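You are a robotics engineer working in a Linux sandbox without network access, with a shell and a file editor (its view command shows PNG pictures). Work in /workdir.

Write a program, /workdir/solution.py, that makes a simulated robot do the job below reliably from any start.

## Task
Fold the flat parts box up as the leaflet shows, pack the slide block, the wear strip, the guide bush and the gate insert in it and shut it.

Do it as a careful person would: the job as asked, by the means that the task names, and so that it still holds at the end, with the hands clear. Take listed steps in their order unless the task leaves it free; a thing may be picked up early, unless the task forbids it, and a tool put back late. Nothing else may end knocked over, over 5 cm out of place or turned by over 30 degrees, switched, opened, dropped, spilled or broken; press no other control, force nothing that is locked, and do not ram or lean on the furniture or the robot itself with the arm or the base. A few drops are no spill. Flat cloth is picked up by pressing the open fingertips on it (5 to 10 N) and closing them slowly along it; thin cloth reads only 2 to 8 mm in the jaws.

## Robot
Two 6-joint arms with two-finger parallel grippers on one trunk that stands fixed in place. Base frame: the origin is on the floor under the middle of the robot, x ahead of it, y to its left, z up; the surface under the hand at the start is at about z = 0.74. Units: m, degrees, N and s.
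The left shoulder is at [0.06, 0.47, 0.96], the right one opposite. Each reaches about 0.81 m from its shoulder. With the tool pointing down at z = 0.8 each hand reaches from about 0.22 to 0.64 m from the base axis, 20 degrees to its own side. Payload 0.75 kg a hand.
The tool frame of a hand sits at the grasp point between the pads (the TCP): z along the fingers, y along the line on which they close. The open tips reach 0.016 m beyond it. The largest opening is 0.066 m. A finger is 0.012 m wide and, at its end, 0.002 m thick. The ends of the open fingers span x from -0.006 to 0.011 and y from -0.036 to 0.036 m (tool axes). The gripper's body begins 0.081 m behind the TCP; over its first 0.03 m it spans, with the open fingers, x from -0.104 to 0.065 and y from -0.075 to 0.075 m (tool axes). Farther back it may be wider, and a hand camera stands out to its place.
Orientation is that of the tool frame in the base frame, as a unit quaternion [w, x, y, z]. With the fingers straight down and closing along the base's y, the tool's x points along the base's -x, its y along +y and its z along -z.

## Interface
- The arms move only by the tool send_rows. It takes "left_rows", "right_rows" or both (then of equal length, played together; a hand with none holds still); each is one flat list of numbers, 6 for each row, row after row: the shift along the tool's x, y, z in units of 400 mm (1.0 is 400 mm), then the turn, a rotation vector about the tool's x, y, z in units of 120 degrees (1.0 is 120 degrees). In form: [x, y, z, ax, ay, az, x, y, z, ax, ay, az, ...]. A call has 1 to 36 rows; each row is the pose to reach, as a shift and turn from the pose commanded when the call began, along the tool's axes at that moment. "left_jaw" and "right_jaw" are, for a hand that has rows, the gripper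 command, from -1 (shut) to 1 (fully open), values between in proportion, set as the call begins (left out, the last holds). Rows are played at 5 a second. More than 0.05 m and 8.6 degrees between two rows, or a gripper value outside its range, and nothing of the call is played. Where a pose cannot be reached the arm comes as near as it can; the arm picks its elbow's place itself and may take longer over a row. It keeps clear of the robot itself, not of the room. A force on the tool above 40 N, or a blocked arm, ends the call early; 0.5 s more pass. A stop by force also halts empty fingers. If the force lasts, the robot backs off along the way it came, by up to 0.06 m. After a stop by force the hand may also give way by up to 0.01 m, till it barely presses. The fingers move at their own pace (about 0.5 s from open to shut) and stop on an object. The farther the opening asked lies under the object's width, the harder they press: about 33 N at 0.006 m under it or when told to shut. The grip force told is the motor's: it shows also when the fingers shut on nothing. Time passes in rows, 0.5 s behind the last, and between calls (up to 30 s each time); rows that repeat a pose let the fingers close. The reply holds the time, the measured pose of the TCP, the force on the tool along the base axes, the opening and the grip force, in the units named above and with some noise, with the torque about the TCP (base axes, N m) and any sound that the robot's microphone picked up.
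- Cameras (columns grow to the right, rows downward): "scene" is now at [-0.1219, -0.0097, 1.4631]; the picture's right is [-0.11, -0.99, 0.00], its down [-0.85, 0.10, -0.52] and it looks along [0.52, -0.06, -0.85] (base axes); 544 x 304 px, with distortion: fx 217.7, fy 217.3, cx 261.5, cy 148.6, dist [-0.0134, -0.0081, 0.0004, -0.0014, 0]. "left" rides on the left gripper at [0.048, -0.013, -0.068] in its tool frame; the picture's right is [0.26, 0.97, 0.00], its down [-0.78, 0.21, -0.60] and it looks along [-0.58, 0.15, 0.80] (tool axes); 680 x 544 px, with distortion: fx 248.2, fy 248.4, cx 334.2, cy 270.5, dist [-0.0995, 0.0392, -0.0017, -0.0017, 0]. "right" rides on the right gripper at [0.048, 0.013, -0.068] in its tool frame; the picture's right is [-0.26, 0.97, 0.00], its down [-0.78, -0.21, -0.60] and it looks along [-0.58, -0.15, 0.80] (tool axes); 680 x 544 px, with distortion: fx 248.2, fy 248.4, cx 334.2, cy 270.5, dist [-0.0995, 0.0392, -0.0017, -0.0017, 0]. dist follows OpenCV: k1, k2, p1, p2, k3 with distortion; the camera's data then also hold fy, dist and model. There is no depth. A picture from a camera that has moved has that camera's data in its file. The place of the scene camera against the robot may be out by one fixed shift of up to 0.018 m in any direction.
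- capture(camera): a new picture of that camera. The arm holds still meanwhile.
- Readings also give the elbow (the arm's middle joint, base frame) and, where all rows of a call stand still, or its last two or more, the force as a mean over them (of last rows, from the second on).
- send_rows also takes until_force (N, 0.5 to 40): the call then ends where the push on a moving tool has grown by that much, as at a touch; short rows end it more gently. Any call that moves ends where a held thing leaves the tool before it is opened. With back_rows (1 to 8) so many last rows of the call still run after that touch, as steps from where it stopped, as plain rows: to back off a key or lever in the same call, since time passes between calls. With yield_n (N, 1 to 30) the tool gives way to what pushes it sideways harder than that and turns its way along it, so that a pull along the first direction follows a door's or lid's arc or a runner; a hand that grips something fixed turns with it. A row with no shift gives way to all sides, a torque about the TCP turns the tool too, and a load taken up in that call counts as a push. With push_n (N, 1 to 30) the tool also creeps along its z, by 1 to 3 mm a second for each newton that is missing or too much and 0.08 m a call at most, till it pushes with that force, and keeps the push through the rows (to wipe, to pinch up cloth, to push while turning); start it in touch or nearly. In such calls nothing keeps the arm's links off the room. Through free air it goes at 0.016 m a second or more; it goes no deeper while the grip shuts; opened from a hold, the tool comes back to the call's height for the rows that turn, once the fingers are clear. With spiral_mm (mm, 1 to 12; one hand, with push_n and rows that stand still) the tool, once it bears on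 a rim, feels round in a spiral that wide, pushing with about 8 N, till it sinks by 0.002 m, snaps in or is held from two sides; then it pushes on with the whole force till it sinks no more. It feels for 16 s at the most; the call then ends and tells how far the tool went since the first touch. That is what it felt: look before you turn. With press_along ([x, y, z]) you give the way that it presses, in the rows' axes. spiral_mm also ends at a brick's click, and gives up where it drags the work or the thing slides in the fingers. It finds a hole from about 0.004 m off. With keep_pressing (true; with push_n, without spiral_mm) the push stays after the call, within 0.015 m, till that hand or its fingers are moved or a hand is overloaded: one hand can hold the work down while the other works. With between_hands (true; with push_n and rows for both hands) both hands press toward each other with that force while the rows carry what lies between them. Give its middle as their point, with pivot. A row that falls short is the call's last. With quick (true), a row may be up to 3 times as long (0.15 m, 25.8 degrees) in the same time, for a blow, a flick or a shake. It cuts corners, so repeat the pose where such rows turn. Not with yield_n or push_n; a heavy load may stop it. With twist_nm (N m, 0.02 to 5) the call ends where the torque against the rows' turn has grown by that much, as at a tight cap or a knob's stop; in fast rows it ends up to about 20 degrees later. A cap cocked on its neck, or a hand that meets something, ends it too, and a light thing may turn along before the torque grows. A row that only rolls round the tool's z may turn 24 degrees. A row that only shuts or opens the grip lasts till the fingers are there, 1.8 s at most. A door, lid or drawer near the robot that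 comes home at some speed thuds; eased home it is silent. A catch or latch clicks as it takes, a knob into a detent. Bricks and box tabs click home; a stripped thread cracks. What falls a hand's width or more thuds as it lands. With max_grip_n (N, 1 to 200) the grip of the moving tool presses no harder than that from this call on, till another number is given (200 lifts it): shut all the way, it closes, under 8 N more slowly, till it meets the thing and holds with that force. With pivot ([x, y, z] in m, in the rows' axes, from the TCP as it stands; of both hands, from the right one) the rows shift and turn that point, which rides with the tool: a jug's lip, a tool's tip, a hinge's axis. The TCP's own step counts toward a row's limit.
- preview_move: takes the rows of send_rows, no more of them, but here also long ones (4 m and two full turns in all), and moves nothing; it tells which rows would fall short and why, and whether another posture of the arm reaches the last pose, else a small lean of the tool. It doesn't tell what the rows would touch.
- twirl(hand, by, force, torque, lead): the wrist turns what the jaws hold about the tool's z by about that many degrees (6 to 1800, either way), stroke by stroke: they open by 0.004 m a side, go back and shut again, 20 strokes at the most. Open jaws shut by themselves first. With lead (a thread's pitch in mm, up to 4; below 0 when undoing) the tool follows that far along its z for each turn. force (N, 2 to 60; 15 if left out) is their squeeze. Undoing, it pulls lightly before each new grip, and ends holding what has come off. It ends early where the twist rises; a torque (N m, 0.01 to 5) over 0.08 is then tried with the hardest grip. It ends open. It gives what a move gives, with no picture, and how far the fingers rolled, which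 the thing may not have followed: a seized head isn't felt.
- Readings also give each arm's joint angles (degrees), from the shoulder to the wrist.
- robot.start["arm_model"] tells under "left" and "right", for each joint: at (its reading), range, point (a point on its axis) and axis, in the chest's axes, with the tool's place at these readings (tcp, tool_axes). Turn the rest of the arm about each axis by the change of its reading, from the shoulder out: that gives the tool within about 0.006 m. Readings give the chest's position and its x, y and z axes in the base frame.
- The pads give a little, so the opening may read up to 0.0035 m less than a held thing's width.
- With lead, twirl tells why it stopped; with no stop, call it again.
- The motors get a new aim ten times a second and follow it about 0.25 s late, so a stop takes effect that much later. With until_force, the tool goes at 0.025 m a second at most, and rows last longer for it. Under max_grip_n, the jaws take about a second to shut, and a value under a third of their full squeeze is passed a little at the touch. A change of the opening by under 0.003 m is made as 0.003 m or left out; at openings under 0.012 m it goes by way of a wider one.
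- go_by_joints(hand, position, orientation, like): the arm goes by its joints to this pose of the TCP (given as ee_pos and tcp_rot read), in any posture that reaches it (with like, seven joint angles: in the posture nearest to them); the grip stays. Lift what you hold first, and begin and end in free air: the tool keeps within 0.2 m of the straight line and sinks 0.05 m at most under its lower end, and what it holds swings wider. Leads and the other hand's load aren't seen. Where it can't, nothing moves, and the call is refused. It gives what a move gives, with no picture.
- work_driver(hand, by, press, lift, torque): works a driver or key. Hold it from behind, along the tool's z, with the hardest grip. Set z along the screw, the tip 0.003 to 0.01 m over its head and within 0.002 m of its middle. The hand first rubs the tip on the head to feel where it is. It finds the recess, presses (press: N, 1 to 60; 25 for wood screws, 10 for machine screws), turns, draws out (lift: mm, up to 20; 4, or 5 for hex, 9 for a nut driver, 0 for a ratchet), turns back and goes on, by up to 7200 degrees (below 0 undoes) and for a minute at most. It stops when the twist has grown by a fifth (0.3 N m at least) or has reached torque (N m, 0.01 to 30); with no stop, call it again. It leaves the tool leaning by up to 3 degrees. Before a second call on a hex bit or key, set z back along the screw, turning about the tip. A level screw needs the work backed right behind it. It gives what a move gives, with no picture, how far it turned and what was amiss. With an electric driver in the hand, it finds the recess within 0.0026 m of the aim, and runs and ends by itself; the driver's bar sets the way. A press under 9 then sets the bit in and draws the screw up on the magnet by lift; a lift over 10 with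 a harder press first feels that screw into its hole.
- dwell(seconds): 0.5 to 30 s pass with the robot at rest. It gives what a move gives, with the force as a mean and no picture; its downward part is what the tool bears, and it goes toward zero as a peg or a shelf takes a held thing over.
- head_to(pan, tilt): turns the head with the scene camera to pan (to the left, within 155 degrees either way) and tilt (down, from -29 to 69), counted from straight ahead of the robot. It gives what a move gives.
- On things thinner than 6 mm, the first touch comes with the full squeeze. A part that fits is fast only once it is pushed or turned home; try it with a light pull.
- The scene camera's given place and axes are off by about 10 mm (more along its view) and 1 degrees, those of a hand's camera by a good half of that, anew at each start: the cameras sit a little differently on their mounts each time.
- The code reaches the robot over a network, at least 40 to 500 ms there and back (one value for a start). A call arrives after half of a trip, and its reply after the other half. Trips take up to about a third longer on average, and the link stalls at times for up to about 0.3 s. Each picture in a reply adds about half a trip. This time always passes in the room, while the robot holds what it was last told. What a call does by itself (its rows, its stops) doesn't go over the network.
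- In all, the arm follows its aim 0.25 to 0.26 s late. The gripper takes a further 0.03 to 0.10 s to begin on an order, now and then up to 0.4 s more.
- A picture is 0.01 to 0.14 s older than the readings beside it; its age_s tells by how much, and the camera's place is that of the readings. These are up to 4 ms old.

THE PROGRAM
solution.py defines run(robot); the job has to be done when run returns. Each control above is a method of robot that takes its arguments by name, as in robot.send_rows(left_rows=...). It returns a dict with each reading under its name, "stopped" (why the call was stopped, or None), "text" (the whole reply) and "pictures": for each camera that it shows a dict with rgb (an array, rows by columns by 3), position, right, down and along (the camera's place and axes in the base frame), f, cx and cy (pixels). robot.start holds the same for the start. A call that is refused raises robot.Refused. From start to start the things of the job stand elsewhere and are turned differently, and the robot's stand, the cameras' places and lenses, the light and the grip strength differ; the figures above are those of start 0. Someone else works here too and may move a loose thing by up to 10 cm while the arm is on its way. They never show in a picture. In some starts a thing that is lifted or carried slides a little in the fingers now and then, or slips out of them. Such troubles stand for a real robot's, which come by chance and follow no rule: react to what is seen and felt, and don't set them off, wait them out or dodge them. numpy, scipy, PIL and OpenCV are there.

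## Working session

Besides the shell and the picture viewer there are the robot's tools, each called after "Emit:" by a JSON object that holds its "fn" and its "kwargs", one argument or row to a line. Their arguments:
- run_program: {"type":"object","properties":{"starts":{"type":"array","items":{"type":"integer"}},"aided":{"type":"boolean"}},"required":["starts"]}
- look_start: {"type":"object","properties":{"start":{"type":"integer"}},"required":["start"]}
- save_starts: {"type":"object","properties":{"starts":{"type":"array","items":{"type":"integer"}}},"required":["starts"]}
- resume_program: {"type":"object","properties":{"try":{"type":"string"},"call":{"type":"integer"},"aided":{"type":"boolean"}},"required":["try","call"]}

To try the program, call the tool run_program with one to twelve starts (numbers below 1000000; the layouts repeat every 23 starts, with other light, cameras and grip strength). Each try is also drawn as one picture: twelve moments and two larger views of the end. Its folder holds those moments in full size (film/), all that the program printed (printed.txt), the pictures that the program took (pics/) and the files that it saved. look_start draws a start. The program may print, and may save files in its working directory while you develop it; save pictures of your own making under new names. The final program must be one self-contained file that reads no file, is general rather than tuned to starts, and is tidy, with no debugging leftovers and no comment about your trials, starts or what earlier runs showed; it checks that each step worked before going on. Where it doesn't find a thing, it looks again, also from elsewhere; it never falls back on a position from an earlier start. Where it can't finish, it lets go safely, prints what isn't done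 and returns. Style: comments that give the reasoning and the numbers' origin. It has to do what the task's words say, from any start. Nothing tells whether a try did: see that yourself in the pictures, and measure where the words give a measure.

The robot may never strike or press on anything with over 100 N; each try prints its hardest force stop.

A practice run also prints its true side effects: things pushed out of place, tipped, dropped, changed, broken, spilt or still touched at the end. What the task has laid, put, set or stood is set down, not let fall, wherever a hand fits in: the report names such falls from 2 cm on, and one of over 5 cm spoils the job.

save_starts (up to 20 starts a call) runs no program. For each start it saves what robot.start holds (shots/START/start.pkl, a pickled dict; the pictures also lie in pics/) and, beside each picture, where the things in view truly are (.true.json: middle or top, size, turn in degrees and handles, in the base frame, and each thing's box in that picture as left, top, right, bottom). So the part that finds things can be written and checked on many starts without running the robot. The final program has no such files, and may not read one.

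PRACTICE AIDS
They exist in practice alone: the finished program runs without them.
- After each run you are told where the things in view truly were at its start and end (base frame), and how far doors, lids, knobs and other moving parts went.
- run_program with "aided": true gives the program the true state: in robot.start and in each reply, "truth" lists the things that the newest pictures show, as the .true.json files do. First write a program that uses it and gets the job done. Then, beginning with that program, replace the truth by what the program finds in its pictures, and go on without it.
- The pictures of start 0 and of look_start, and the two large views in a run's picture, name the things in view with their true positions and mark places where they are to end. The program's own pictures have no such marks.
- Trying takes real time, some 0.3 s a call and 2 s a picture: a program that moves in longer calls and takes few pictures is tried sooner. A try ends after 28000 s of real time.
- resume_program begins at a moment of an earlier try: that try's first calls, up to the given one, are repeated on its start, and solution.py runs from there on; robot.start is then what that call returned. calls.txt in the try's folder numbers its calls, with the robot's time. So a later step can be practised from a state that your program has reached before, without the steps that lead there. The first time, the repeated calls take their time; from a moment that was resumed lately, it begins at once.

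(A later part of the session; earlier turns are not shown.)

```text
truly, at the end (base frame, m): flat parts box middle [0.337, -0.126, 0.741], turned -155.0 degrees; slide block middle [0.381, -0.133, 0.752], turned -66.0 degrees; flat parts box inside top [0.338, -0.128, 0.743], turned -155.0 degrees; wear strip middle [0.315, -0.166, 0.751], turned 114.0 degrees; guide bush middle [0.357, -0.085, 0.752], turned 158.0 degrees; gate insert middle [0.292, -0.115, 0.751], turned 115.0 degrees; flat parts box right back ear middle [0.308, -0.215, 0.766], turned to 89.6 degrees (shut 90.0, open 0.0); flat parts box back wall middle [0.368, -0.192, 0.766], turned to 87.4 degrees (shut 90.0, open 0.0); flat parts box right lid wing middle [0.26, -0.167, 0.772], turned to 89.4 degrees (shut 90.0, open 0.0); flat parts box right side middle [0.254, -0.165, 0.766], turned to 89.2 degrees (shut 90.0, open 0.0); flat parts box lid middle [0.34, -0.133, 0.791], turned to 92.5 degrees (shut 90.0, open 0.0); flat parts box left back ear middle [0.424, -0.161, 0.766], turned to 89.6 degrees (shut 90.0, open 0.0); grey kit board middle [0.467, 0.099, 0.746], turned 107.0 degrees; flat parts box right front ear middle [0.252, -0.091, 0.766], turned to 89.6 degrees (shut 90.0, open 0.0); flat parts box wall top middle [0.308, -0.064, 0.791], turned to 79.2 degrees (shut 90.0, open 0.0); flat parts box left lid wing middle [0.417, -0.094, 0.772], turned to 92.0 degrees (shut 90.0, open 0.0)
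truly, parts that move: flat parts box right front ear turns from 90 (shut) to 0 (open) degrees: -0 at the start, -21.1 to 153 on the way, 89.6 at the end; flat parts box front wall turns from 90 (shut) to 0 (open) degrees: -0 at the start, -0.3 to 90.6 on the way, 89.5 at the end; flat parts box wall top turns from 90 (shut) to 0 (open) degrees: -0 at the start, -0 to 80.5 on the way, 79.2 at the end; flat parts box inner wall turns from 90 (shut) to 0 (open) degrees: -0 at the start, -0.3 to 135.8 on the way, 99.8 at the end; flat parts box right side turns from 90 (shut) to 0 (open) degrees: 0 at the start, 0 to 147.1 on the way, 89.2 at the end; flat parts box left front ear turns from 90 (shut) to 0 (open) degrees: -0 at the start, -20.4 to 158.2 on the way, 89.6 at the end; flat parts box right back ear turns from 90 (shut) to 0 (open) degrees: 0 at the start, -21.2 to 158.1 on the way, 89.6 at the end; flat parts box back wall turns from 90 (shut) to 0 (open) degrees: -0 at the start, -1.4 to 90.5 on the way, 87.4 at the end
mishap: sabotage
mishap: sabotage
mishap: sabotage
mishap: sabotage
The box is folded, packed and shut.

start 146: the program ran to its end; ended at 1748 s after 1076 calls; force stops 0; side effects: rb slide was dropped, not set down; slide block was let fall 5 cm into its place; picture: runs/085_start146/film.png
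truly, at the start (base frame, m): flat parts box middle [0.445, -0.307, 0.741], turned -167.0 degrees; slide block middle [0.335, 0.089, 0.761], turned 17.0 degrees; flat parts box inside top [0.446, -0.308, 0.743], turned -167.0 degrees; wear strip middle [0.448, 0.032, 0.76], turned 17.0 degrees; guide bush middle [0.423, 0.115, 0.761], turned 17.0 degrees; gate insert middle [0.36, 0.006, 0.76], turned 17.0 degrees; grey kit board middle [0.393, 0.052, 0.746], turned 17.0 degrees; flat parts box front wall middle [0.423, -0.213, 0.741], turned to -0.0 degrees (shut 90.0, open 0.0); flat parts box wall top middle [0.417, -0.186, 0.741], turned to -0.0 degrees (shut 90.0, open 0.0); flat parts box inner wall middle [0.411, -0.159, 0.741], turned to -0.0 degrees (shut 90.0, open 0.0); flat parts box right front ear middle [0.31, -0.238, 0.741], turned to -0.0 degrees (shut 90.0, open 0.0); flat parts box right side middle [0.332, -0.333, 0.741], turned to 0.0 degrees (shut 90.0, open 0.0); flat parts box left front ear middle [0.536, -0.186, 0.741], turned to -0.0 degrees (shut 90.0, open 0.0); flat parts box left side middle [0.558, -0.28, 0.741], turned to 0.0 degrees (shut 90.0, open 0.0); flat parts box back wall middle [0.467, -0.401, 0.741], turned to -0.0 degrees (shut 90.0, open 0.0); flat parts box right back ear middle [0.354, -0.426, 0.741], turned to 0.0 degrees (shut 90.0, open 0.0)
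truly, at the end (base frame, m): flat parts box middle [0.3, -0.158, 0.741], turned -165.0 degrees; slide block middle [0.334, -0.098, 0.768], turned 110.0 degrees; flat parts box inside top [0.301, -0.16, 0.743], turned -165.0 degrees; wear strip middle [0.274, -0.195, 0.751], turned -74.0 degrees; guide bush middle [0.333, -0.13, 0.752], turned 92.0 degrees; gate insert middle [0.355, 0.021, 0.76], turned 14.0 degrees; flat parts box lid flap middle [0.316, -0.215, 0.922], turned to 40.9 degrees (shut 90.0, open 0.0); flat parts box lid middle [0.323, -0.244, 0.845], turned to 51.1 degrees (shut 90.0, open 0.0); flat parts box right lid wing middle [0.235, -0.248, 0.844], turned to 92.2 degrees (shut 90.0, open 0.0); flat parts box left lid wing middle [0.403, -0.204, 0.844], turned to 88.0 degrees (shut 90.0, open 0.0); flat parts box back wall middle [0.323, -0.242, 0.761], turned to 50.7 degrees (shut 90.0, open 0.0); flat parts box right back ear middle [0.256, -0.242, 0.766], turned to 86.3 degrees (shut 90.0, open 0.0); flat parts box left back ear middle [0.381, -0.209, 0.766], turned to 86.3 degrees (shut 90.0, open 0.0); flat parts box right side middle [0.212, -0.181, 0.766], turned to 89.0 degrees (shut 90.0, open 0.0); flat parts box left side middle [0.389, -0.135, 0.766], turned to 89.0 degrees (shut 90.0, open 0.0); flat parts box wall top middle [0.283, -0.092, 0.791], turned to 78.8 degrees (shut 90.0, open 0.0)
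truly, parts that move: flat parts box front wall turns from 90 (shut) to 0 (open) degrees: -0 at the start, -1.2 to 90.6 on the way, 89.5 at the end; flat parts box wall top turns from 90 (shut) to 0 (open) degrees: -0 at the start, -0.1 to 81.2 on the way, 78.8 at the end; flat parts box inner wall turns from 90 (shut) to 0 (open) degrees: -0 at the start, -0.3 to 141.1 on the way, 100.2 at the end; flat parts box right front ear turns from 90 (shut) to 0 (open) degrees: -0 at the start, -20.6 to 156.2 on the way, 89.6 at the end; flat parts box right side turns from 90 (shut) to 0 (open) degrees: 0 at the start, 0 to 147 on the way, 89 at the end; flat parts box left front ear turns from 90 (shut) to 0 (open) degrees: -0 at the start, -22 to 158.2 on the way, 89.6 at the end; flat parts box left side turns from 90 (shut) to 0 (open) degrees: 0 at the start, 0 to 147.3 on the way, 89 at the end; flat parts box back wall turns from 90 (shut) to 0 (open) degrees: -0 at the start, -1.4 to 90.5 on the way, 50.7 at the end
mishap: sabotage
mishap: there is no way to take the wear strip to its place
mishap: there is no way to take the wear strip to its place
mishap: there is no way to take the wear strip to its place
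Stopped: the box cannot be made out. Not done: shut the lid.

start 147: the program ran to its end; ended at 1838 s after 959 calls; force stops 0; side effects: rb slide was dropped, not set down; slide block was let fall 6 cm into its place; picture: runs/085_start147/film.png
truly, at the start (base frame, m): flat parts box middle [0.322, -0.237, 0.741], turned -104.0 degrees; slide block middle [0.408, 0.134, 0.761], turned 5.0 degrees; flat parts box inside top [0.324, -0.237, 0.743], turned -104.0 degrees; wear strip middle [0.507, 0.056, 0.76], turned 5.0 degrees; guide bush middle [0.499, 0.143, 0.761], turned 5.0 degrees; gate insert middle [0.416, 0.047, 0.76], turned 5.0 degrees; flat parts box back wall middle [0.415, -0.261, 0.741], turned to -0.0 degrees (shut 90.0, open 0.0); flat parts box left side middle [0.351, -0.124, 0.741], turned to 0.0 degrees (shut 90.0, open 0.0); flat parts box left back ear middle [0.444, -0.148, 0.741], turned to 0.0 degrees (shut 90.0, open 0.0); flat parts box front wall middle [0.229, -0.213, 0.741], turned to -0.0 degrees (shut 90.0, open 0.0); flat parts box right side middle [0.293, -0.349, 0.741], turned to 0.0 degrees (shut 90.0, open 0.0); flat parts box left front ear middle [0.257, -0.1, 0.741], turned to -0.0 degrees (shut 90.0, open 0.0); flat parts box wall top middle [0.202, -0.206, 0.741], turned to -0.0 degrees (shut 90.0, open 0.0); flat parts box lid middle [0.504, -0.283, 0.741], turned to -0.0 degrees (shut 90.0, open 0.0); flat parts box right back ear middle [0.386, -0.373, 0.741], turned to 0.0 degrees (shut 90.0, open 0.0); flat parts box left lid wing middle [0.533, -0.182, 0.741], turned to 0.0 degrees (shut 90.0, open 0.0)
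truly, at the end (base frame, m): flat parts box middle [0.298, -0.14, 0.741], turned -151.0 degrees; slide block middle [0.358, -0.024, 0.749], turned -59.0 degrees; flat parts box inside top [0.299, -0.142, 0.743], turned -151.0 degrees; wear strip middle [0.281, -0.182, 0.751], turned -62.0 degrees; guide bush middle [0.316, -0.097, 0.752], turned 95.0 degrees; gate insert middle [0.255, -0.133, 0.751], turned 28.0 degrees; flat parts box lid flap middle [0.325, -0.189, 0.922], turned to 35.1 degrees (shut 90.0, open 0.0); flat parts box right lid wing middle [0.256, -0.241, 0.843], turned to 93.8 degrees (shut 90.0, open 0.0); flat parts box lid middle [0.34, -0.216, 0.844], turned to 52.6 degrees (shut 90.0, open 0.0); flat parts box right back ear middle [0.276, -0.233, 0.766], turned to 86.3 degrees (shut 90.0, open 0.0); flat parts box left lid wing middle [0.406, -0.158, 0.843], turned to 92.9 degrees (shut 90.0, open 0.0); flat parts box back wall middle [0.341, -0.216, 0.761], turned to 51.0 degrees (shut 90.0, open 0.0); flat parts box right side middle [0.218, -0.185, 0.766], turned to 89.0 degrees (shut 90.0, open 0.0); flat parts box left back ear middle [0.388, -0.17, 0.766], turned to 86.3 degrees (shut 90.0, open 0.0); grey kit board middle [0.46, 0.088, 0.746], turned 6.0 degrees; flat parts box wall top middle [0.265, -0.08, 0.791], turned to 80.5 degrees (shut 90.0, open 0.0)
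truly, parts that move: flat parts box back wall turns from 90 (shut) to 0 (open) degrees: -0 at the start, -1.3 to 90.5 on the way, 51 at the end; flat parts box left side turns from 90 (shut) to 0 (open) degrees: 0 at the start, 0 to 146.8 on the way, 89 at the end; flat parts box left back ear turns from 90 (shut) to 0 (open) degrees: 0 at the start, -20.5 to 160.8 on the way, 86.3 at the end; flat parts box front wall turns from 90 (shut) to 0 (open) degrees: -0 at the start, -1 to 90.6 on the way, 89.5 at the end; flat parts box right side turns from 90 (shut) to 0 (open) degrees: 0 at the start, 0 to 148.2 on the way, 89 at the end; flat parts box left front ear turns from 90 (shut) to 0 (open) degrees: -0 at the start, -20.4 to 159 on the way, 89.6 at the end; flat parts box wall top turns from 90 (shut) to 0 (open) degrees: -0 at the start, -0 to 83.7 on the way, 80.5 at the end; flat parts box lid turns from 90 (shut) to 0 (open) degrees: -0 at the start, -0.6 to 90 on the way, 52.6 at the end
mishap: sabotage
mishap: there is no way to take the slide block to its place
mishap: a finger has come down on something beside the wear strip
Stopped: the box cannot be made out. Not done: shut the lid.

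start 148: the program ran to its end; ended at 2275 s after 1294 calls; force stops 0; side effects: none; picture: runs/085_start148/film.png
truly, at the start (base frame, m): flat parts box middle [0.304, -0.189, 0.741], turned -120.0 degrees; slide block middle [0.443, 0.187, 0.761], turned -21.0 degrees; flat parts box inside top [0.305, -0.19, 0.743], turned -120.0 degrees; wear strip middle [0.498, 0.074, 0.76], turned -21.0 degrees; guide bush middle [0.529, 0.155, 0.761], turned -21.0 degrees; gate insert middle [0.412, 0.106, 0.76], turned -21.0 degrees; grey kit board middle [0.467, 0.123, 0.746], turned -21.0 degrees; flat parts box left front ear middle [0.277, -0.04, 0.741], turned to -0.0 degrees (shut 90.0, open 0.0); flat parts box left side middle [0.362, -0.088, 0.741], turned to 0.0 degrees (shut 90.0, open 0.0); flat parts box front wall middle [0.22, -0.14, 0.741], turned to -0.0 degrees (shut 90.0, open 0.0); flat parts box wall top middle [0.196, -0.127, 0.741], turned to -0.0 degrees (shut 90.0, open 0.0); flat parts box inner wall middle [0.173, -0.113, 0.741], turned to -0.0 degrees (shut 90.0, open 0.0); flat parts box left back ear middle [0.445, -0.136, 0.741], turned to 0.0 degrees (shut 90.0, open 0.0); flat parts box back wall middle [0.387, -0.237, 0.741], turned to -0.0 degrees (shut 90.0, open 0.0); flat parts box right front ear middle [0.161, -0.24, 0.741], turned to -0.0 degrees (shut 90.0, open 0.0); flat parts box right side middle [0.245, -0.289, 0.741], turned to 0.0 degrees (shut 90.0, open 0.0)
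truly, at the end (base frame, m): flat parts box middle [0.305, -0.091, 0.741], turned -150.0 degrees; flat parts box inside top [0.306, -0.093, 0.743], turned -150.0 degrees; wear strip middle [0.292, -0.133, 0.751], turned 122.0 degrees; guide bush middle [0.325, -0.051, 0.752], turned -6.0 degrees; gate insert middle [0.263, -0.088, 0.751], turned -148.0 degrees; flat parts box right back ear middle [0.285, -0.182, 0.766], turned to 89.6 degrees (shut 90.0, open 0.0); flat parts box back wall middle [0.342, -0.153, 0.766], turned to 90.0 degrees (shut 90.0, open 0.0); flat parts box right lid wing middle [0.231, -0.136, 0.778], turned to 88.9 degrees (shut 90.0, open 0.0); flat parts box right side middle [0.227, -0.137, 0.766], turned to 90.8 degrees (shut 90.0, open 0.0); flat parts box lid middle [0.308, -0.096, 0.796], turned to 85.0 degrees (shut 90.0, open 0.0); grey kit board middle [0.466, 0.122, 0.746], turned -21.0 degrees; flat parts box left back ear middle [0.395, -0.118, 0.765], turned to 89.6 degrees (shut 90.0, open 0.0); flat parts box lid flap middle [0.265, -0.022, 0.796], turned to 22.5 degrees (shut 90.0, open 0.0)
truly, parts that move: flat parts box left front ear turns from 90 (shut) to 0 (open) degrees: -0 at the start, -18.3 to 158.6 on the way, 89.6 at the end; flat parts box left side turns from 90 (shut) to 0 (open) degrees: 0 at the start, 0 to 145.5 on the way, 91.5 at the end; flat parts box front wall turns from 90 (shut) to 0 (open) degrees: -0 at the start, -0.7 to 90.7 on the way, 89.6 at the end; flat parts box wall top turns from 90 (shut) to 0 (open) degrees: -0 at the start, -0.1 to 81.3 on the way, 76.9 at the end; flat parts box inner wall turns from 90 (shut) to 0 (open) degrees: -0 at the start, -0.3 to 140.8 on the way,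 102 at the end; flat parts box left back ear turns from 90 (shut) to 0 (open) degrees: 0 at the start, -18.5 to 158.7 on the way, 89.6 at the end; flat parts box back wall turns from 90 (shut) to 0 (open) degrees: -0 at the start, -1.3 to 90.5 on the way, 90 at the end; flat parts box right front ear turns from 90 (shut) to 0 (open) degrees: -0 at the start, -20.9 to 157.3 on the way, 89.6 at the end
mishap: sabotage
mishap: sabotage
mishap: sabotage
mishap: the jaws hold more than the guide bush
mishap: the jaws hold more than the guide bush
mishap: sabotage
mishap: stopped in row 8 (right hand): the held thing left the tool; the commanded pose is now the measured one
mishap: the lid has come down on a wall
Stopped: the box cannot be made out. Not done: shut the lid.

start 149: the program ran to its end; ended at 2497 s after 1272 calls; force stops 0; side effects: none; picture: runs/085_start149/film.png
truly, at the start (base frame, m): flat parts box middle [0.382, -0.136, 0.741], turned -107.0 degrees; slide block middle [0.448, 0.199, 0.761], turned 10.0 degrees; flat parts box inside top [0.383, -0.137, 0.743], turned -107.0 degrees; wear strip middle [0.553, 0.129, 0.76], turned 10.0 degrees; guide bush middle [0.538, 0.215, 0.761], turned 10.0 degrees; gate insert middle [0.462, 0.114, 0.76], turned 10.0 degrees; flat parts box front wall middle [0.289, -0.109, 0.741], turned to -0.0 degrees (shut 90.0, open 0.0); flat parts box wall top middle [0.263, -0.101, 0.741], turned to -0.0 degrees (shut 90.0, open 0.0); flat parts box inner wall middle [0.236, -0.093, 0.741], turned to -0.0 degrees (shut 90.0, open 0.0); flat parts box right front ear middle [0.255, -0.219, 0.741], turned to -0.0 degrees (shut 90.0, open 0.0); flat parts box right side middle [0.348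, -0.248, 0.741], turned to 0.0 degrees (shut 90.0, open 0.0); flat parts box left front ear middle [0.321, 0.003, 0.741], turned to -0.0 degrees (shut 90.0, open 0.0); grey kit board middle [0.501, 0.156, 0.746], turned 10.0 degrees; flat parts box left side middle [0.415, -0.025, 0.741], turned to 0.0 degrees (shut 90.0, open 0.0); flat parts box back wall middle [0.474, -0.164, 0.741], turned to -0.0 degrees (shut 90.0, open 0.0); flat parts box right back ear middle [0.44, -0.275, 0.741], turned to 0.0 degrees (shut 90.0, open 0.0)
truly, at the end (base frame, m): flat parts box middle [0.313, -0.031, 0.741], turned -132.0 degrees; slide block middle [0.405, 0.061, 0.757], turned 50.0 degrees; flat parts box inside top [0.315, -0.032, 0.743], turned -132.0 degrees; wear strip middle [0.311, -0.081, 0.751], turned -133.0 degrees; guide bush middle [0.765, -0.255, 0.758], turned 168.0 degrees; gate insert middle [0.463, 0.114, 0.76], turned 10.0 degrees; flat parts box right lid wing middle [0.305, -0.141, 0.843], turned to 88.7 degrees (shut 90.0, open 0.0); flat parts box lid flap middle [0.355, -0.069, 0.923], turned to 29.5 degrees (shut 90.0, open 0.0); flat parts box lid middle [0.378, -0.089, 0.844], turned to 53.3 degrees (shut 90.0, open 0.0); flat parts box wall top middle [0.263, 0.015, 0.791], turned to 78.3 degrees (shut 90.0, open 0.0); flat parts box right back ear middle [0.322, -0.125, 0.766], turned to 87.6 degrees (shut 90.0, open 0.0); grey kit board middle [0.501, 0.156, 0.746], turned 10.0 degrees; flat parts box left side middle [0.375, 0.037, 0.766], turned to 90.3 degrees (shut 90.0, open 0.0); flat parts box left lid wing middle [0.422, -0.012, 0.843], turned to 91.2 degrees (shut 90.0, open 0.0); flat parts box front wall middle [0.26, 0.017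, 0.766], turned to 89.6 degrees (shut 90.0, open 0.0); flat parts box inner wall middle [0.265, 0.012, 0.768], turned to 100.7 degrees (shut 90.0, open 0.0)
truly, parts that move: flat parts box front wall turns from 90 (shut) to 0 (open) degrees: -0 at the start, -1.2 to 90.7 on the way, 89.6 at the end; flat parts box wall top turns from 90 (shut) to 0 (open) degrees: -0 at the start, -0 to 82.9 on the way, 78.3 at the end; flat parts box inner wall turns from 90 (shut) to 0 (open) degrees: -0 at the start, -0.4 to 139.4 on the way, 100.7 at the end; flat parts box right front ear turns from 90 (shut) to 0 (open) degrees: -0 at the start, -24.5 to 153.7 on the way, 89.6 at the end; flat parts box right side turns from 90 (shut) to 0 (open) degrees: 0 at the start, 0 to 148.2 on the way, 90.6 at the end; flat parts box left front ear turns from 90 (shut) to 0 (open) degrees: -0 at the start, -25 to 159.5 on the way, 89.6 at the end; flat parts box left side turns from 90 (shut) to 0 (open) degrees: 0 at the start, 0 to 148.3 on the way, 90.3 at the end; flat parts box back wall turns from 90 (shut) to 0 (open) degrees: -0 at the start, -1.3 to 90.5 on the way, 50.8 at the end
mishap: sabotage
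mishap: there is no way to take the slide block to its place
mishap: there is no way to take the slide block to its place
mishap: there is no way to take the slide block to its place
mishap: there is no way to take the slide block to its place
mishap: there is no way to take the slide block to its place
mishap: there is no way to take the slide block to its place
mishap: there is no way to take the slide block to its place
mishap: sabotage
mishap: sabotage
Stopped: the box cannot be made out. Not done: shut the lid.

start 150: the program ran to its end; ended at 2150 s after 1381 calls; force stops 3, the hardest at 40 N; side effects: none; picture: runs/085_start150/film.png
truly, at the start (base frame, m): flat parts box middle [0.294, -0.097, 0.741], turned 159.0 degrees; slide block middle [0.511, 0.241, 0.761], turned -121.0 degrees; flat parts box inside top [0.293, -0.099, 0.743], turned 159.0 degrees; wear strip middle [0.389, 0.207, 0.76], turned -121.0 degrees; guide bush middle [0.463, 0.162, 0.761], turned -121.0 degrees; gate insert middle [0.436, 0.286, 0.76], turned -121.0 degrees; flat parts box left side middle [0.402, -0.139, 0.741], turned to -0.0 degrees (shut 90.0, open 0.0); flat parts box front wall middle [0.328, -0.007, 0.741], turned to -0.0 degrees (shut 90.0, open 0.0); flat parts box left front ear middle [0.437, -0.048, 0.741], turned to -0.0 degrees (shut 90.0, open 0.0); flat parts box wall top middle [0.338, 0.019, 0.741], turned to -0.0 degrees (shut 90.0, open 0.0); flat parts box back wall middle [0.259, -0.187, 0.741], turned to -0.0 degrees (shut 90.0, open 0.0); flat parts box left back ear middle [0.368, -0.228, 0.741], turned to 0.0 degrees (shut 90.0, open 0.0); grey kit board middle [0.443, 0.229, 0.746], turned -121.0 degrees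; flat parts box inner wall middle [0.348, 0.044, 0.741], turned to -0.0 degrees (shut 90.0, open 0.0); flat parts box right side middle [0.185, -0.055, 0.741], turned to -0.0 degrees (shut 90.0, open 0.0); flat parts box right front ear middle [0.221, 0.035, 0.741], turned to -0.0 degrees (shut 90.0, open 0.0)
truly, at the end (base frame, m): flat parts box middle [0.346, -0.116, 0.741], turned -152.0 degrees; slide block middle [0.388, -0.121, 0.752], turned 117.0 degrees; flat parts box inside top [0.347, -0.117, 0.743], turned -152.0 degrees; wear strip middle [0.327, -0.153, 0.751], turned -62.0 degrees; guide bush middle [0.363, -0.073, 0.752], turned -161.0 degrees; gate insert middle [0.301, -0.105, 0.751], turned -62.0 degrees; grey kit board middle [0.443, 0.229, 0.746], turned -121.0 degrees; flat parts box right back ear middle [0.322, -0.206, 0.765], turned to 89.5 degrees (shut 90.0, open 0.0); flat parts box back wall middle [0.38, -0.18, 0.766], turned to 87.6 degrees (shut 90.0, open 0.0); blue t-shirt middle [0.542, -0.572, 0.784], its own corners (two of the hem, then the upper outer ends) [[0.586, -0.473, 0.742], [0.567, -0.505, 0.741], [0.495, -0.468, 0.766], [0.518, -0.475, 0.744]], the middle of its top edge [0.519, -0.636, 0.812], 13% lying open; flat parts box right lid wing middle [0.271, -0.161, 0.769], turned to 89.8 degrees (shut 90.0, open 0.0); flat parts box right side middle [0.266, -0.158, 0.766], turned to 91.5 degrees (shut 90.0, open 0.0); flat parts box lid middle [0.35, -0.122, 0.787], turned to 95.2 degrees (shut 90.0, open 0.0); flat parts box left back ear middle [0.434, -0.147, 0.765], turned to 89.5 degrees (shut 90.0, open 0.0); flat parts box right front ear middle [0.26, -0.084, 0.765], turned to 89.6 degrees (shut 90.0, open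 0.0); flat parts box wall top middle [0.314, -0.055, 0.791], turned to 81.8 degrees (shut 90.0, open 0.0)
truly, parts that move: flat parts box left side turns from 90 (shut) to 0 (open) degrees: -0 at the start, -0 to 146.4 on the way, 91.5 at the end; flat parts box front wall turns from 90 (shut) to 0 (open) degrees: -0 at the start, -1.1 to 90.7 on the way, 89.5 at the end; flat parts box left front ear turns from 90 (shut) to 0 (open) degrees: -0 at the start, -20 to 157.4 on the way, 89.6 at the end; flat parts box wall top turns from 90 (shut) to 0 (open) degrees: -0 at the start, -0 to 84.4 on the way, 81.8 at the end; flat parts box back wall turns from 90 (shut) to 0 (open) degrees: -0 at the start, -1.3 to 90.5 on the way, 87.6 at the end; flat parts box left back ear turns from 90 (shut) to 0 (open) degrees: 0 at the start, -20.2 to 160.4 on the way, 89.5 at the end; flat parts box inner wall turns from 90 (shut) to 0 (open) degrees: -0 at the start, -0.4 to 137.8 on the way, 97.3 at the end; flat parts box right side turns from 90 (shut) to 0 (open) degrees: -0 at the start, -0 to 146.3 on the way, 91.5 at the end
mishap: stopped in row 1 (right hand): the force on the tool passed its limit at 40 N (the readings are from after the stop); the commanded pose is now the measured one
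mishap: stopped in row 6 (right hand): the force on the tool passed its limit at 40 N (the readings are from after the stop); the commanded pose is now the measured one
mishap: stopped in row 6 (right hand): the force on the tool passed its limit at 40 N (the readings are from after the stop); the commanded pose is now the measured one
mishap: sabotage
mishap: there is no way to take the slide block to its place
mishap: there is no way to take the slide block to its place
mishap: a finger has come down on something beside the slide block
mishap: a finger has come down on something beside the slide block
mishap: sabotage
mishap: sabotage
mishap: the guide bush is not where it was seen
mishap: the guide bush is not where it was seen
mishap: the lid has come down on a wall
mishap: the lid has come down on a wall
The box is folded, packed and shut.

start 151: the program ran to its end; ended at 2134 s after 1119 calls; force stops 0; side effects: none; picture: runs/085_start151/film.png
truly, at the start (base frame, m): flat parts box middle [0.348, -0.199, 0.741], turned -130.0 degrees; slide block middle [0.484, 0.075, 0.761], turned -133.0 degrees; flat parts box inside top [0.349, -0.2, 0.743], turned -130.0 degrees; wear strip middle [0.357, 0.067, 0.76], turned -133.0 degrees; guide bush middle [0.421, 0.007, 0.761], turned -133.0 degrees; gate insert middle [0.42, 0.134, 0.76], turned -133.0 degrees; flat parts box left side middle [0.423, -0.11, 0.741], turned to 0.0 degrees (shut 90.0, open 0.0); flat parts box back wall middle [0.422, -0.261, 0.741], turned to -0.0 degrees (shut 90.0, open 0.0); flat parts box front wall middle [0.274, -0.138, 0.741], turned to -0.0 degrees (shut 90.0, open 0.0); flat parts box left back ear middle [0.496, -0.172, 0.741], turned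 to 0.0 degrees (shut 90.0, open 0.0); flat parts box wall top middle [0.253, -0.12, 0.741], turned to -0.0 degrees (shut 90.0, open 0.0); flat parts box left front ear middle [0.348, -0.048, 0.741], turned to -0.0 degrees (shut 90.0, open 0.0); flat parts box right side middle [0.273, -0.288, 0.741], turned to 0.0 degrees (shut 90.0, open 0.0); flat parts box inner wall middle [0.232, -0.102, 0.741], turned to 0.0 degrees (shut 90.0, open 0.0); flat parts box right back ear middle [0.347, -0.35, 0.741], turned to 0.0 degrees (shut 90.0, open 0.0); flat parts box right front ear middle [0.199, -0.226, 0.741], turned to -0.0 degrees (shut 90.0, open 0.0)
truly, at the end (base frame, m): flat parts box middle [0.317, -0.148, 0.741], turned -158.0 degrees; slide block middle [0.358, -0.154, 0.752], turned 111.0 degrees; flat parts box inside top [0.318, -0.149, 0.743], turned -158.0 degrees; wear strip middle [0.295, -0.185, 0.751], turned 111.0 degrees; guide bush middle [0.731, -0.178, 0.757], turned 134.0 degrees; gate insert middle [0.274, -0.134, 0.751], turned -70.0 degrees; flat parts box right back ear middle [0.283, -0.235, 0.766], turned to 89.5 degrees (shut 90.0, open 0.0); flat parts box back wall middle [0.345, -0.215, 0.766], turned to 87.4 degrees (shut 90.0, open 0.0); flat parts box right lid wing middle [0.239, -0.184, 0.772], turned to 93.5 degrees (shut 90.0, open 0.0); flat parts box lid middle [0.32, -0.154, 0.791], turned to 92.4 degrees (shut 90.0, open 0.0); flat parts box right side middle [0.232, -0.182, 0.766], turned to 89.2 degrees (shut 90.0, open 0.0); flat parts box left back ear middle [0.402, -0.187, 0.766], turned to 89.4 degrees (shut 90.0, open 0.0); grey kit board middle [0.415, 0.077, 0.746], turned -133.0 degrees; flat parts box wall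 top middle [0.291, -0.084, 0.791], turned to 75.9 degrees (shut 90.0, open 0.0); flat parts box left side middle [0.402, -0.113, 0.766], turned to 89.4 degrees (shut 90.0, open 0.0); flat parts box lid flap middle [0.294, -0.092, 0.771], turned to 87.2 degrees (shut 90.0, open 0.0)
truly, parts that move: flat parts box left side turns from 90 (shut) to 0 (open) degrees: 0 at the start, 0 to 146.8 on the way, 89.4 at the end; flat parts box back wall turns from 90 (shut) to 0 (open) degrees: -0 at the start, -1.3 to 90.5 on the way, 87.4 at the end; flat parts box front wall turns from 90 (shut) to 0 (open) degrees: -0 at the start, -1.4 to 90.7 on the way, 89.6 at the end; flat parts box left back ear turns from 90 (shut) to 0 (open) degrees: 0 at the start, -20.3 to 157.1 on the way, 89.4 at the end; flat parts box wall top turns from 90 (shut) to 0 (open) degrees: -0 at the start, -0 to 81.5 on the way, 75.9 at the end; flat parts box left front ear turns from 90 (shut) to 0 (open) degrees: -0 at the start, -20.2 to 159.4 on the way, 89.6 at the end; flat parts box right side turns from 90 (shut) to 0 (open) degrees: 0 at the start, 0 to 149 on the way, 89.2 at the end; flat parts box inner wall turns from 90 (shut) to 0 (open) degrees: 0 at the start, -0.3 to 139.2 on the way, 103 at the end
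mishap: sabotage
mishap: sabotage
mishap: sabotage
mishap: sabotage
The box is folded, packed and shut.

start 152: the program ran to its end; ended at 2147 s after 1183 calls; force stops 0; side effects: none; picture: runs/085_start152/film.png
truly, at the start (base frame, m): flat parts box middle [0.396, -0.147, 0.741], turned -107.0 degrees; slide block middle [0.434, 0.126, 0.761], turned 90.0 degrees; flat parts box inside top [0.398, -0.148, 0.743], turned -107.0 degrees; wear strip middle [0.521, 0.218, 0.76], turned 90.0 degrees; guide bush middle [0.434, 0.218, 0.761], turned 90.0 degrees; gate insert middle [0.521, 0.126, 0.76], turned 90.0 degrees; flat parts box front wall middle [0.304, -0.12, 0.741], turned to -0.0 degrees (shut 90.0, open 0.0); flat parts box back wall middle [0.489, -0.175, 0.741], turned to -0.0 degrees (shut 90.0, open 0.0); flat parts box right side middle [0.363, -0.259, 0.741], turned to 0.0 degrees (shut 90.0, open 0.0); flat parts box wall top middle [0.278, -0.112, 0.741], turned to -0.0 degrees (shut 90.0, open 0.0); flat parts box left side middle [0.43, -0.036, 0.741], turned to 0.0 degrees (shut 90.0, open 0.0); flat parts box right front ear middle [0.27, -0.231, 0.741], turned to -0.0 degrees (shut 90.0, open 0.0); flat parts box inner wall middle [0.251, -0.104, 0.741], turned to 0.0 degrees (shut 90.0, open 0.0); flat parts box left front ear middle [0.336, -0.008, 0.741], turned to -0.0 degrees (shut 90.0, open 0.0); flat parts box right back ear middle [0.455, -0.286, 0.741], turned to 0.0 degrees (shut 90.0, open 0.0); flat parts box left back ear middle [0.521, -0.064, 0.741], turned to 0.0 degrees (shut 90.0, open 0.0)
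truly, at the end (base frame, m): flat parts box middle [0.33, -0.164, 0.741], turned -160.0 degrees; slide block middle [0.425, 0.059, 0.757], turned 64.0 degrees; flat parts box inside top [0.331, -0.166, 0.743], turned -160.0 degrees; wear strip middle [0.306, -0.2, 0.751], turned -69.0 degrees; guide bush middle [0.354, -0.127, 0.752], turned -70.0 degrees; gate insert middle [0.286, -0.151, 0.751], turned 111.0 degrees; flat parts box lid flap middle [0.351, -0.219, 0.923], turned to 33.2 degrees (shut 90.0, open 0.0); flat parts box right lid wing middle [0.274, -0.259, 0.843], turned to 93.0 degrees (shut 90.0, open 0.0); flat parts box lid middle [0.361, -0.246, 0.844], turned to 52.1 degrees (shut 90.0, open 0.0); flat parts box left lid wing middle [0.435, -0.199, 0.843], turned to 93.9 degrees (shut 90.0, open 0.0); flat parts box right back ear middle [0.294, -0.252, 0.766], turned to 86.3 degrees (shut 90.0, open 0.0); flat parts box back wall middle [0.361, -0.246, 0.761], turned to 50.8 degrees (shut 90.0, open 0.0); flat parts box right side middle [0.244, -0.196, 0.766], turned to 89.0 degrees (shut 90.0, open 0.0); flat parts box left back ear middle [0.415, -0.207, 0.766], turned to 86.3 degrees (shut 90.0, open 0.0); grey kit board middle [0.486, 0.171, 0.746], turned 90.0 degrees; flat parts box wall top middle [0.307, -0.1, 0.791], turned to 82.9 degrees (shut 90.0, open 0.0)
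truly, parts that move: flat parts box front wall turns from 90 (shut) to 0 (open) degrees: -0 at the start, -2.2 to 90.6 on the way, 89.5 at the end; flat parts box back wall turns from 90 (shut) to 0 (open) degrees: -0 at the start, -1.3 to 90.5 on the way, 50.8 at the end; flat parts box right side turns from 90 (shut) to 0 (open) degrees: 0 at the start, 0 to 146.5 on the way, 89 at the end; flat parts box wall top turns from 90 (shut) to 0 (open) degrees: -0 at the start, -0 to 83.7 on the way, 82.9 at the end; flat parts box left side turns from 90 (shut) to 0 (open) degrees: 0 at the start, 0 to 147.2 on the way, 89 at the end; flat parts box right front ear turns from 90 (shut) to 0 (open) degrees: -0 at the start, -19.7 to 158.2 on the way, 89.6 at the end; flat parts box inner wall turns from 90 (shut) to 0 (open) degrees: 0 at the start, -0.3 to 138.4 on the way, 96.2 at the end; flat parts box left front ear turns from 90 (shut) to 0 (open) degrees: -0 at the start, -21.4 to 161.8 on the way, 89.6 at the end
mishap: sabotage
mishap: the slide block is not where it was seen
mishap: the slide block is not where it was seen
mishap: sabotage
mishap: out of reach
Stopped: the box cannot be made out. Not done: shut the lid.

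start 153: the program ran to its end; ended at 2355 s after 1428 calls; force stops 0; side effects: none; picture: runs/085_start153/film.png
truly, at the start (base frame, m): flat parts box middle [0.423, -0.075, 0.741], turned -166.0 degrees; slide block middle [0.492, 0.29, 0.761], turned -84.0 degrees; flat parts box inside top [0.423, -0.076, 0.743], turned -166.0 degrees; wear strip middle [0.415, 0.19, 0.76], turned -84.0 degrees; guide bush middle [0.502, 0.199, 0.761], turned -84.0 degrees; gate insert middle [0.405, 0.281, 0.76], turned -84.0 degrees; flat parts box right front ear middle [0.287, -0.008, 0.741], turned to -0.0 degrees (shut 90.0, open 0.0); flat parts box right side middle [0.31, -0.102, 0.741], turned to 0.0 degrees (shut 90.0, open 0.0); flat parts box front wall middle [0.4, 0.019, 0.741], turned to -0.0 degrees (shut 90.0, open 0.0); grey kit board middle [0.445, 0.24, 0.746], turned -84.0 degrees; flat parts box wall top middle [0.393, 0.046, 0.741], turned to -0.0 degrees (shut 90.0, open 0.0); flat parts box inner wall middle [0.387, 0.072, 0.741], turned to -0.0 degrees (shut 90.0, open 0.0); flat parts box right back ear middle [0.333, -0.195, 0.741], turned to 0.0 degrees (shut 90.0, open 0.0); flat parts box back wall middle [0.445, -0.168, 0.741], turned to -0.0 degrees (shut 90.0, open 0.0); flat parts box left front ear middle [0.512, 0.047, 0.741], turned to -0.0 degrees (shut 90.0, open 0.0); flat parts box left side middle [0.536, -0.047, 0.741], turned to 0.0 degrees (shut 90.0, open 0.0)
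truly, at the end (base frame, m): flat parts box middle [0.383, -0.172, 0.741], turned -145.0 degrees; slide block middle [0.428, -0.173, 0.752], turned -53.0 degrees; flat parts box inside top [0.384, -0.173, 0.743], turned -145.0 degrees; wear strip middle [0.408, 0.111, 0.754], turned -57.0 degrees; guide bush middle [0.393, -0.121, 0.752], turned -40.0 degrees; gate insert middle [0.335, -0.161, 0.751], turned 35.0 degrees; flat parts box right back ear middle [0.37, -0.264, 0.765], turned to 89.4 degrees (shut 90.0, open 0.0); flat parts box right lid wing middle [0.313, -0.224, 0.787], turned to 88.8 degrees (shut 90.0, open 0.0); flat parts box right side middle [0.308, -0.224, 0.766], turned to 91.1 degrees (shut 90.0, open 0.0); flat parts box lid middle [0.388, -0.18, 0.804], turned to 81.7 degrees (shut 90.0, open 0.0); grey kit board middle [0.445, 0.24, 0.746], turned -84.0 degrees; flat parts box back wall middle [0.424, -0.232, 0.766], turned to 86.3 degrees (shut 90.0, open 0.0); blue t-shirt middle [0.543, -0.572, 0.785], its own corners (two of the hem, then the upper outer ends) [[0.586, -0.473, 0.742], [0.567, -0.505, 0.741], [0.495, -0.468, 0.768], [0.518, -0.475, 0.744]], the middle of its top edge [0.52, -0.633, 0.816], 13% lying open; flat parts box lid flap middle [0.34, -0.11, 0.815], turned to 19.4 degrees (shut 90.0, open 0.0); flat parts box right front ear middle [0.293, -0.151, 0.765], turned to 89.6 degrees (shut 90.0, open 0.0); flat parts box left back ear middle [0.474, -0.192, 0.765], turned to 89.4 degrees (shut 90.0, open 0.0)
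truly, parts that move: flat parts box right front ear turns from 90 (shut) to 0 (open) degrees: -0 at the start, -20.3 to 155.4 on the way, 89.6 at the end; flat parts box right side turns from 90 (shut) to 0 (open) degrees: 0 at the start, -0.1 to 146.9 on the way, 91.1 at the end; flat parts box front wall turns from 90 (shut) to 0 (open) degrees: -0 at the start, -0.2 to 90.7 on the way, 89.5 at the end; flat parts box wall top turns from 90 (shut) to 0 (open) degrees: -0 at the start, -3.4 to 82.7 on the way, 82.1 at the end; flat parts box inner wall turns from 90 (shut) to 0 (open) degrees: -0 at the start, -0.4 to 133 on the way, 97 at the end; flat parts box right back ear turns from 90 (shut) to 0 (open) degrees: 0 at the start, -20.4 to 156.7 on the way, 89.4 at the end; flat parts box back wall turns from 90 (shut) to 0 (open) degrees: -0 at the start, -1.4 to 90.5 on the way, 86.3 at the end; flat parts box left front ear turns from 90 (shut) to 0 (open) degrees: -0 at the start, -20.8 to 159.9 on the way, 89.6 at the end
mishap: sabotage
mishap: sabotage
mishap: there is no way to take the wear strip to its place
mishap: there is no way to take the wear strip to its place
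mishap: there is no way to take the wear strip to its place
mishap: there is no way to take the wear strip to its place
mishap: there is no way to take the wear strip to its place
mishap: there is no way to take the wear strip to its place
mishap: there is no way to take the wear strip to its place
mishap: there is no way to take the guide bush to its place
mishap: sabotage
mishap: there is no way to take the guide bush to its place
mishap: there is no way to take the guide bush to its place
mishap: the lid has come down on a wall
mishap: the lid has come down on a wall
mishap: the lid has come down on a wall
mishap: the lid has come down on a wall
Stopped: the box cannot be made out. Not done: shut the lid.

start 154: the program ran to its end; ended at 2513 s after 1383 calls; force stops 3, the hardest at 40 N; side effects: rb wear was dropped, not set down; rb slide was dropped, not set down; slide block was let fall 6 cm into its place; wear strip was let fall 6 cm into its place; picture: runs/085_start154/film.png
truly, at the start (base frame, m): flat parts box middle [0.489, -0.229, 0.741], turned 142.0 degrees; slide block middle [0.517, 0.026, 0.761], turned 160.0 degrees; flat parts box inside top [0.488, -0.23, 0.743], turned 142.0 degrees; wear strip middle [0.46, 0.139, 0.76], turned 160.0 degrees; guide bush middle [0.431, 0.058, 0.761], turned 160.0 degrees; gate insert middle [0.547, 0.108, 0.76], turned 160.0 degrees; flat parts box right side middle [0.397, -0.157, 0.741], turned to 0.0 degrees (shut 90.0, open 0.0); flat parts box right back ear middle [0.338, -0.233, 0.741], turned to 0.0 degrees (shut 90.0, open 0.0); flat parts box right front ear middle [0.457, -0.081, 0.741], turned to -0.0 degrees (shut 90.0, open 0.0); flat parts box back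 wall middle [0.43, -0.305, 0.741], turned to -0.0 degrees (shut 90.0, open 0.0); flat parts box right lid wing middle [0.289, -0.314, 0.741], turned to 0.0 degrees (shut 90.0, open 0.0); flat parts box front wall middle [0.548, -0.153, 0.741], turned to -0.0 degrees (shut 90.0, open 0.0); flat parts box wall top middle [0.565, -0.131, 0.741], turned to -0.0 degrees (shut 90.0, open 0.0); flat parts box lid middle [0.374, -0.377, 0.741], turned to 0.0 degrees (shut 90.0, open 0.0); grey kit board middle [0.492, 0.091, 0.746], turned 160.0 degrees; flat parts box inner wall middle [0.582, -0.109, 0.741], turned to -0.0 degrees (shut 90.0, open 0.0)
truly, at the end (base frame, m): flat parts box middle [0.306, -0.065, 0.741], turned -136.0 degrees; slide block middle [0.478, -0.027, 0.756], turned 126.0 degrees; flat parts box inside top [0.307, -0.066, 0.743], turned -136.0 degrees; wear strip middle [0.393, 0.015, 0.756], turned 156.0 degrees; guide bush middle [0.311, -0.02, 0.752], turned -124.0 degrees; gate insert middle [0.26, -0.069, 0.751], turned 134.0 degrees; flat parts box right lid wing middle [0.29, -0.175, 0.844], turned to 88.9 degrees (shut 90.0, open 0.0); flat parts box lid flap middle [0.347, -0.108, 0.923], turned to 35.0 degrees (shut 90.0, open 0.0); flat parts box lid middle [0.366, -0.129, 0.845], turned to 51.5 degrees (shut 90.0, open 0.0); flat parts box right back ear middle [0.307, -0.159, 0.766], turned to 87.8 degrees (shut 90.0, open 0.0); flat parts box right side middle [0.24, -0.127, 0.766], turned to 90.9 degrees (shut 90.0, open 0.0); flat parts box back wall middle [0.366, -0.128, 0.761], turned to 50.8 degrees (shut 90.0, open 0.0); flat parts box wall top middle [0.258, -0.015, 0.791], turned to 79.2 degrees (shut 90.0, open 0.0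); grey kit board middle [0.494, 0.093, 0.746], turned 160.0 degrees; flat parts box left lid wing middle [0.417, -0.055, 0.844], turned to 88.9 degrees (shut 90.0, open 0.0); flat parts box left side middle [0.372, -0.002, 0.766], turned to 90.9 degrees (shut 90.0, open 0.0)
truly, parts that move: flat parts box right side turns from 90 (shut) to 0 (open) degrees: 0 at the start, 0 to 146.6 on the way, 90.9 at the end; flat parts box right back ear turns from 90 (shut) to 0 (open) degrees: 0 at the start, -20.1 to 156.1 on the way, 87.8 at the end; flat parts box right front ear turns from 90 (shut) to 0 (open) degrees: -0 at the start, -20 to 156 on the way, 89.6 at the end; flat parts box back wall turns from 90 (shut) to 0 (open) degrees: -0 at the start, -1.4 to 90.5 on the way, 50.8 at the end; flat parts box right lid wing turns from 90 (shut) to 0 (open) degrees: 0 at the start, 0 to 162.6 on the way, 88.9 at the end; flat parts box front wall turns from 90 (shut) to 0 (open) degrees: -0 at the start, -0.8 to 90.6 on the way, 89.5 at the end; flat parts box wall top turns from 90 (shut) to 0 (open) degrees: -0 at the start, -0 to 82.3 on the way, 79.2 at the end; flat parts box lid turns from 90 (shut) to 0 (open) degrees: 0 at the start, -0.3 to 88.8 on the way, 51.5 at the end
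mishap: stopped in row 24 (right hand): the force on the tool passed its limit at 40 N (the readings are from after the stop); the commanded pose is now the measured one
mishap: stopped in row 10 (right hand): the force on the tool passed its limit at 40 N (the readings are from after the stop); the commanded pose is now the measured one
mishap: stopped in row 10 (right hand): the force on the tool passed its limit at 40 N (the readings are from after the stop); the commanded pose is now the measured one
mishap: sabotage
mishap: there is no way to take the slide block to its place
mishap: there is no way to take the slide block to its place
mishap: there is no way to take the slide block to its place
mishap: there is no way to take the slide block to its place
mishap: there is no way to take the slide block to its place
mishap: there is no way to take the slide block to its place
mishap: sabotage
mishap: there is no way to take the wear strip to its place
mishap: there is no way to take the wear strip to its place
mishap: there is no way to take the wear strip to its place
mishap: there is no way to take the wear strip to its place
mishap: there is no way to take the wear strip to its place
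mishap: there is no way to take the wear strip to its place
mishap: there is no way to take the wear strip to its place
Stopped: the box cannot be made out. Not done: shut the lid.
```

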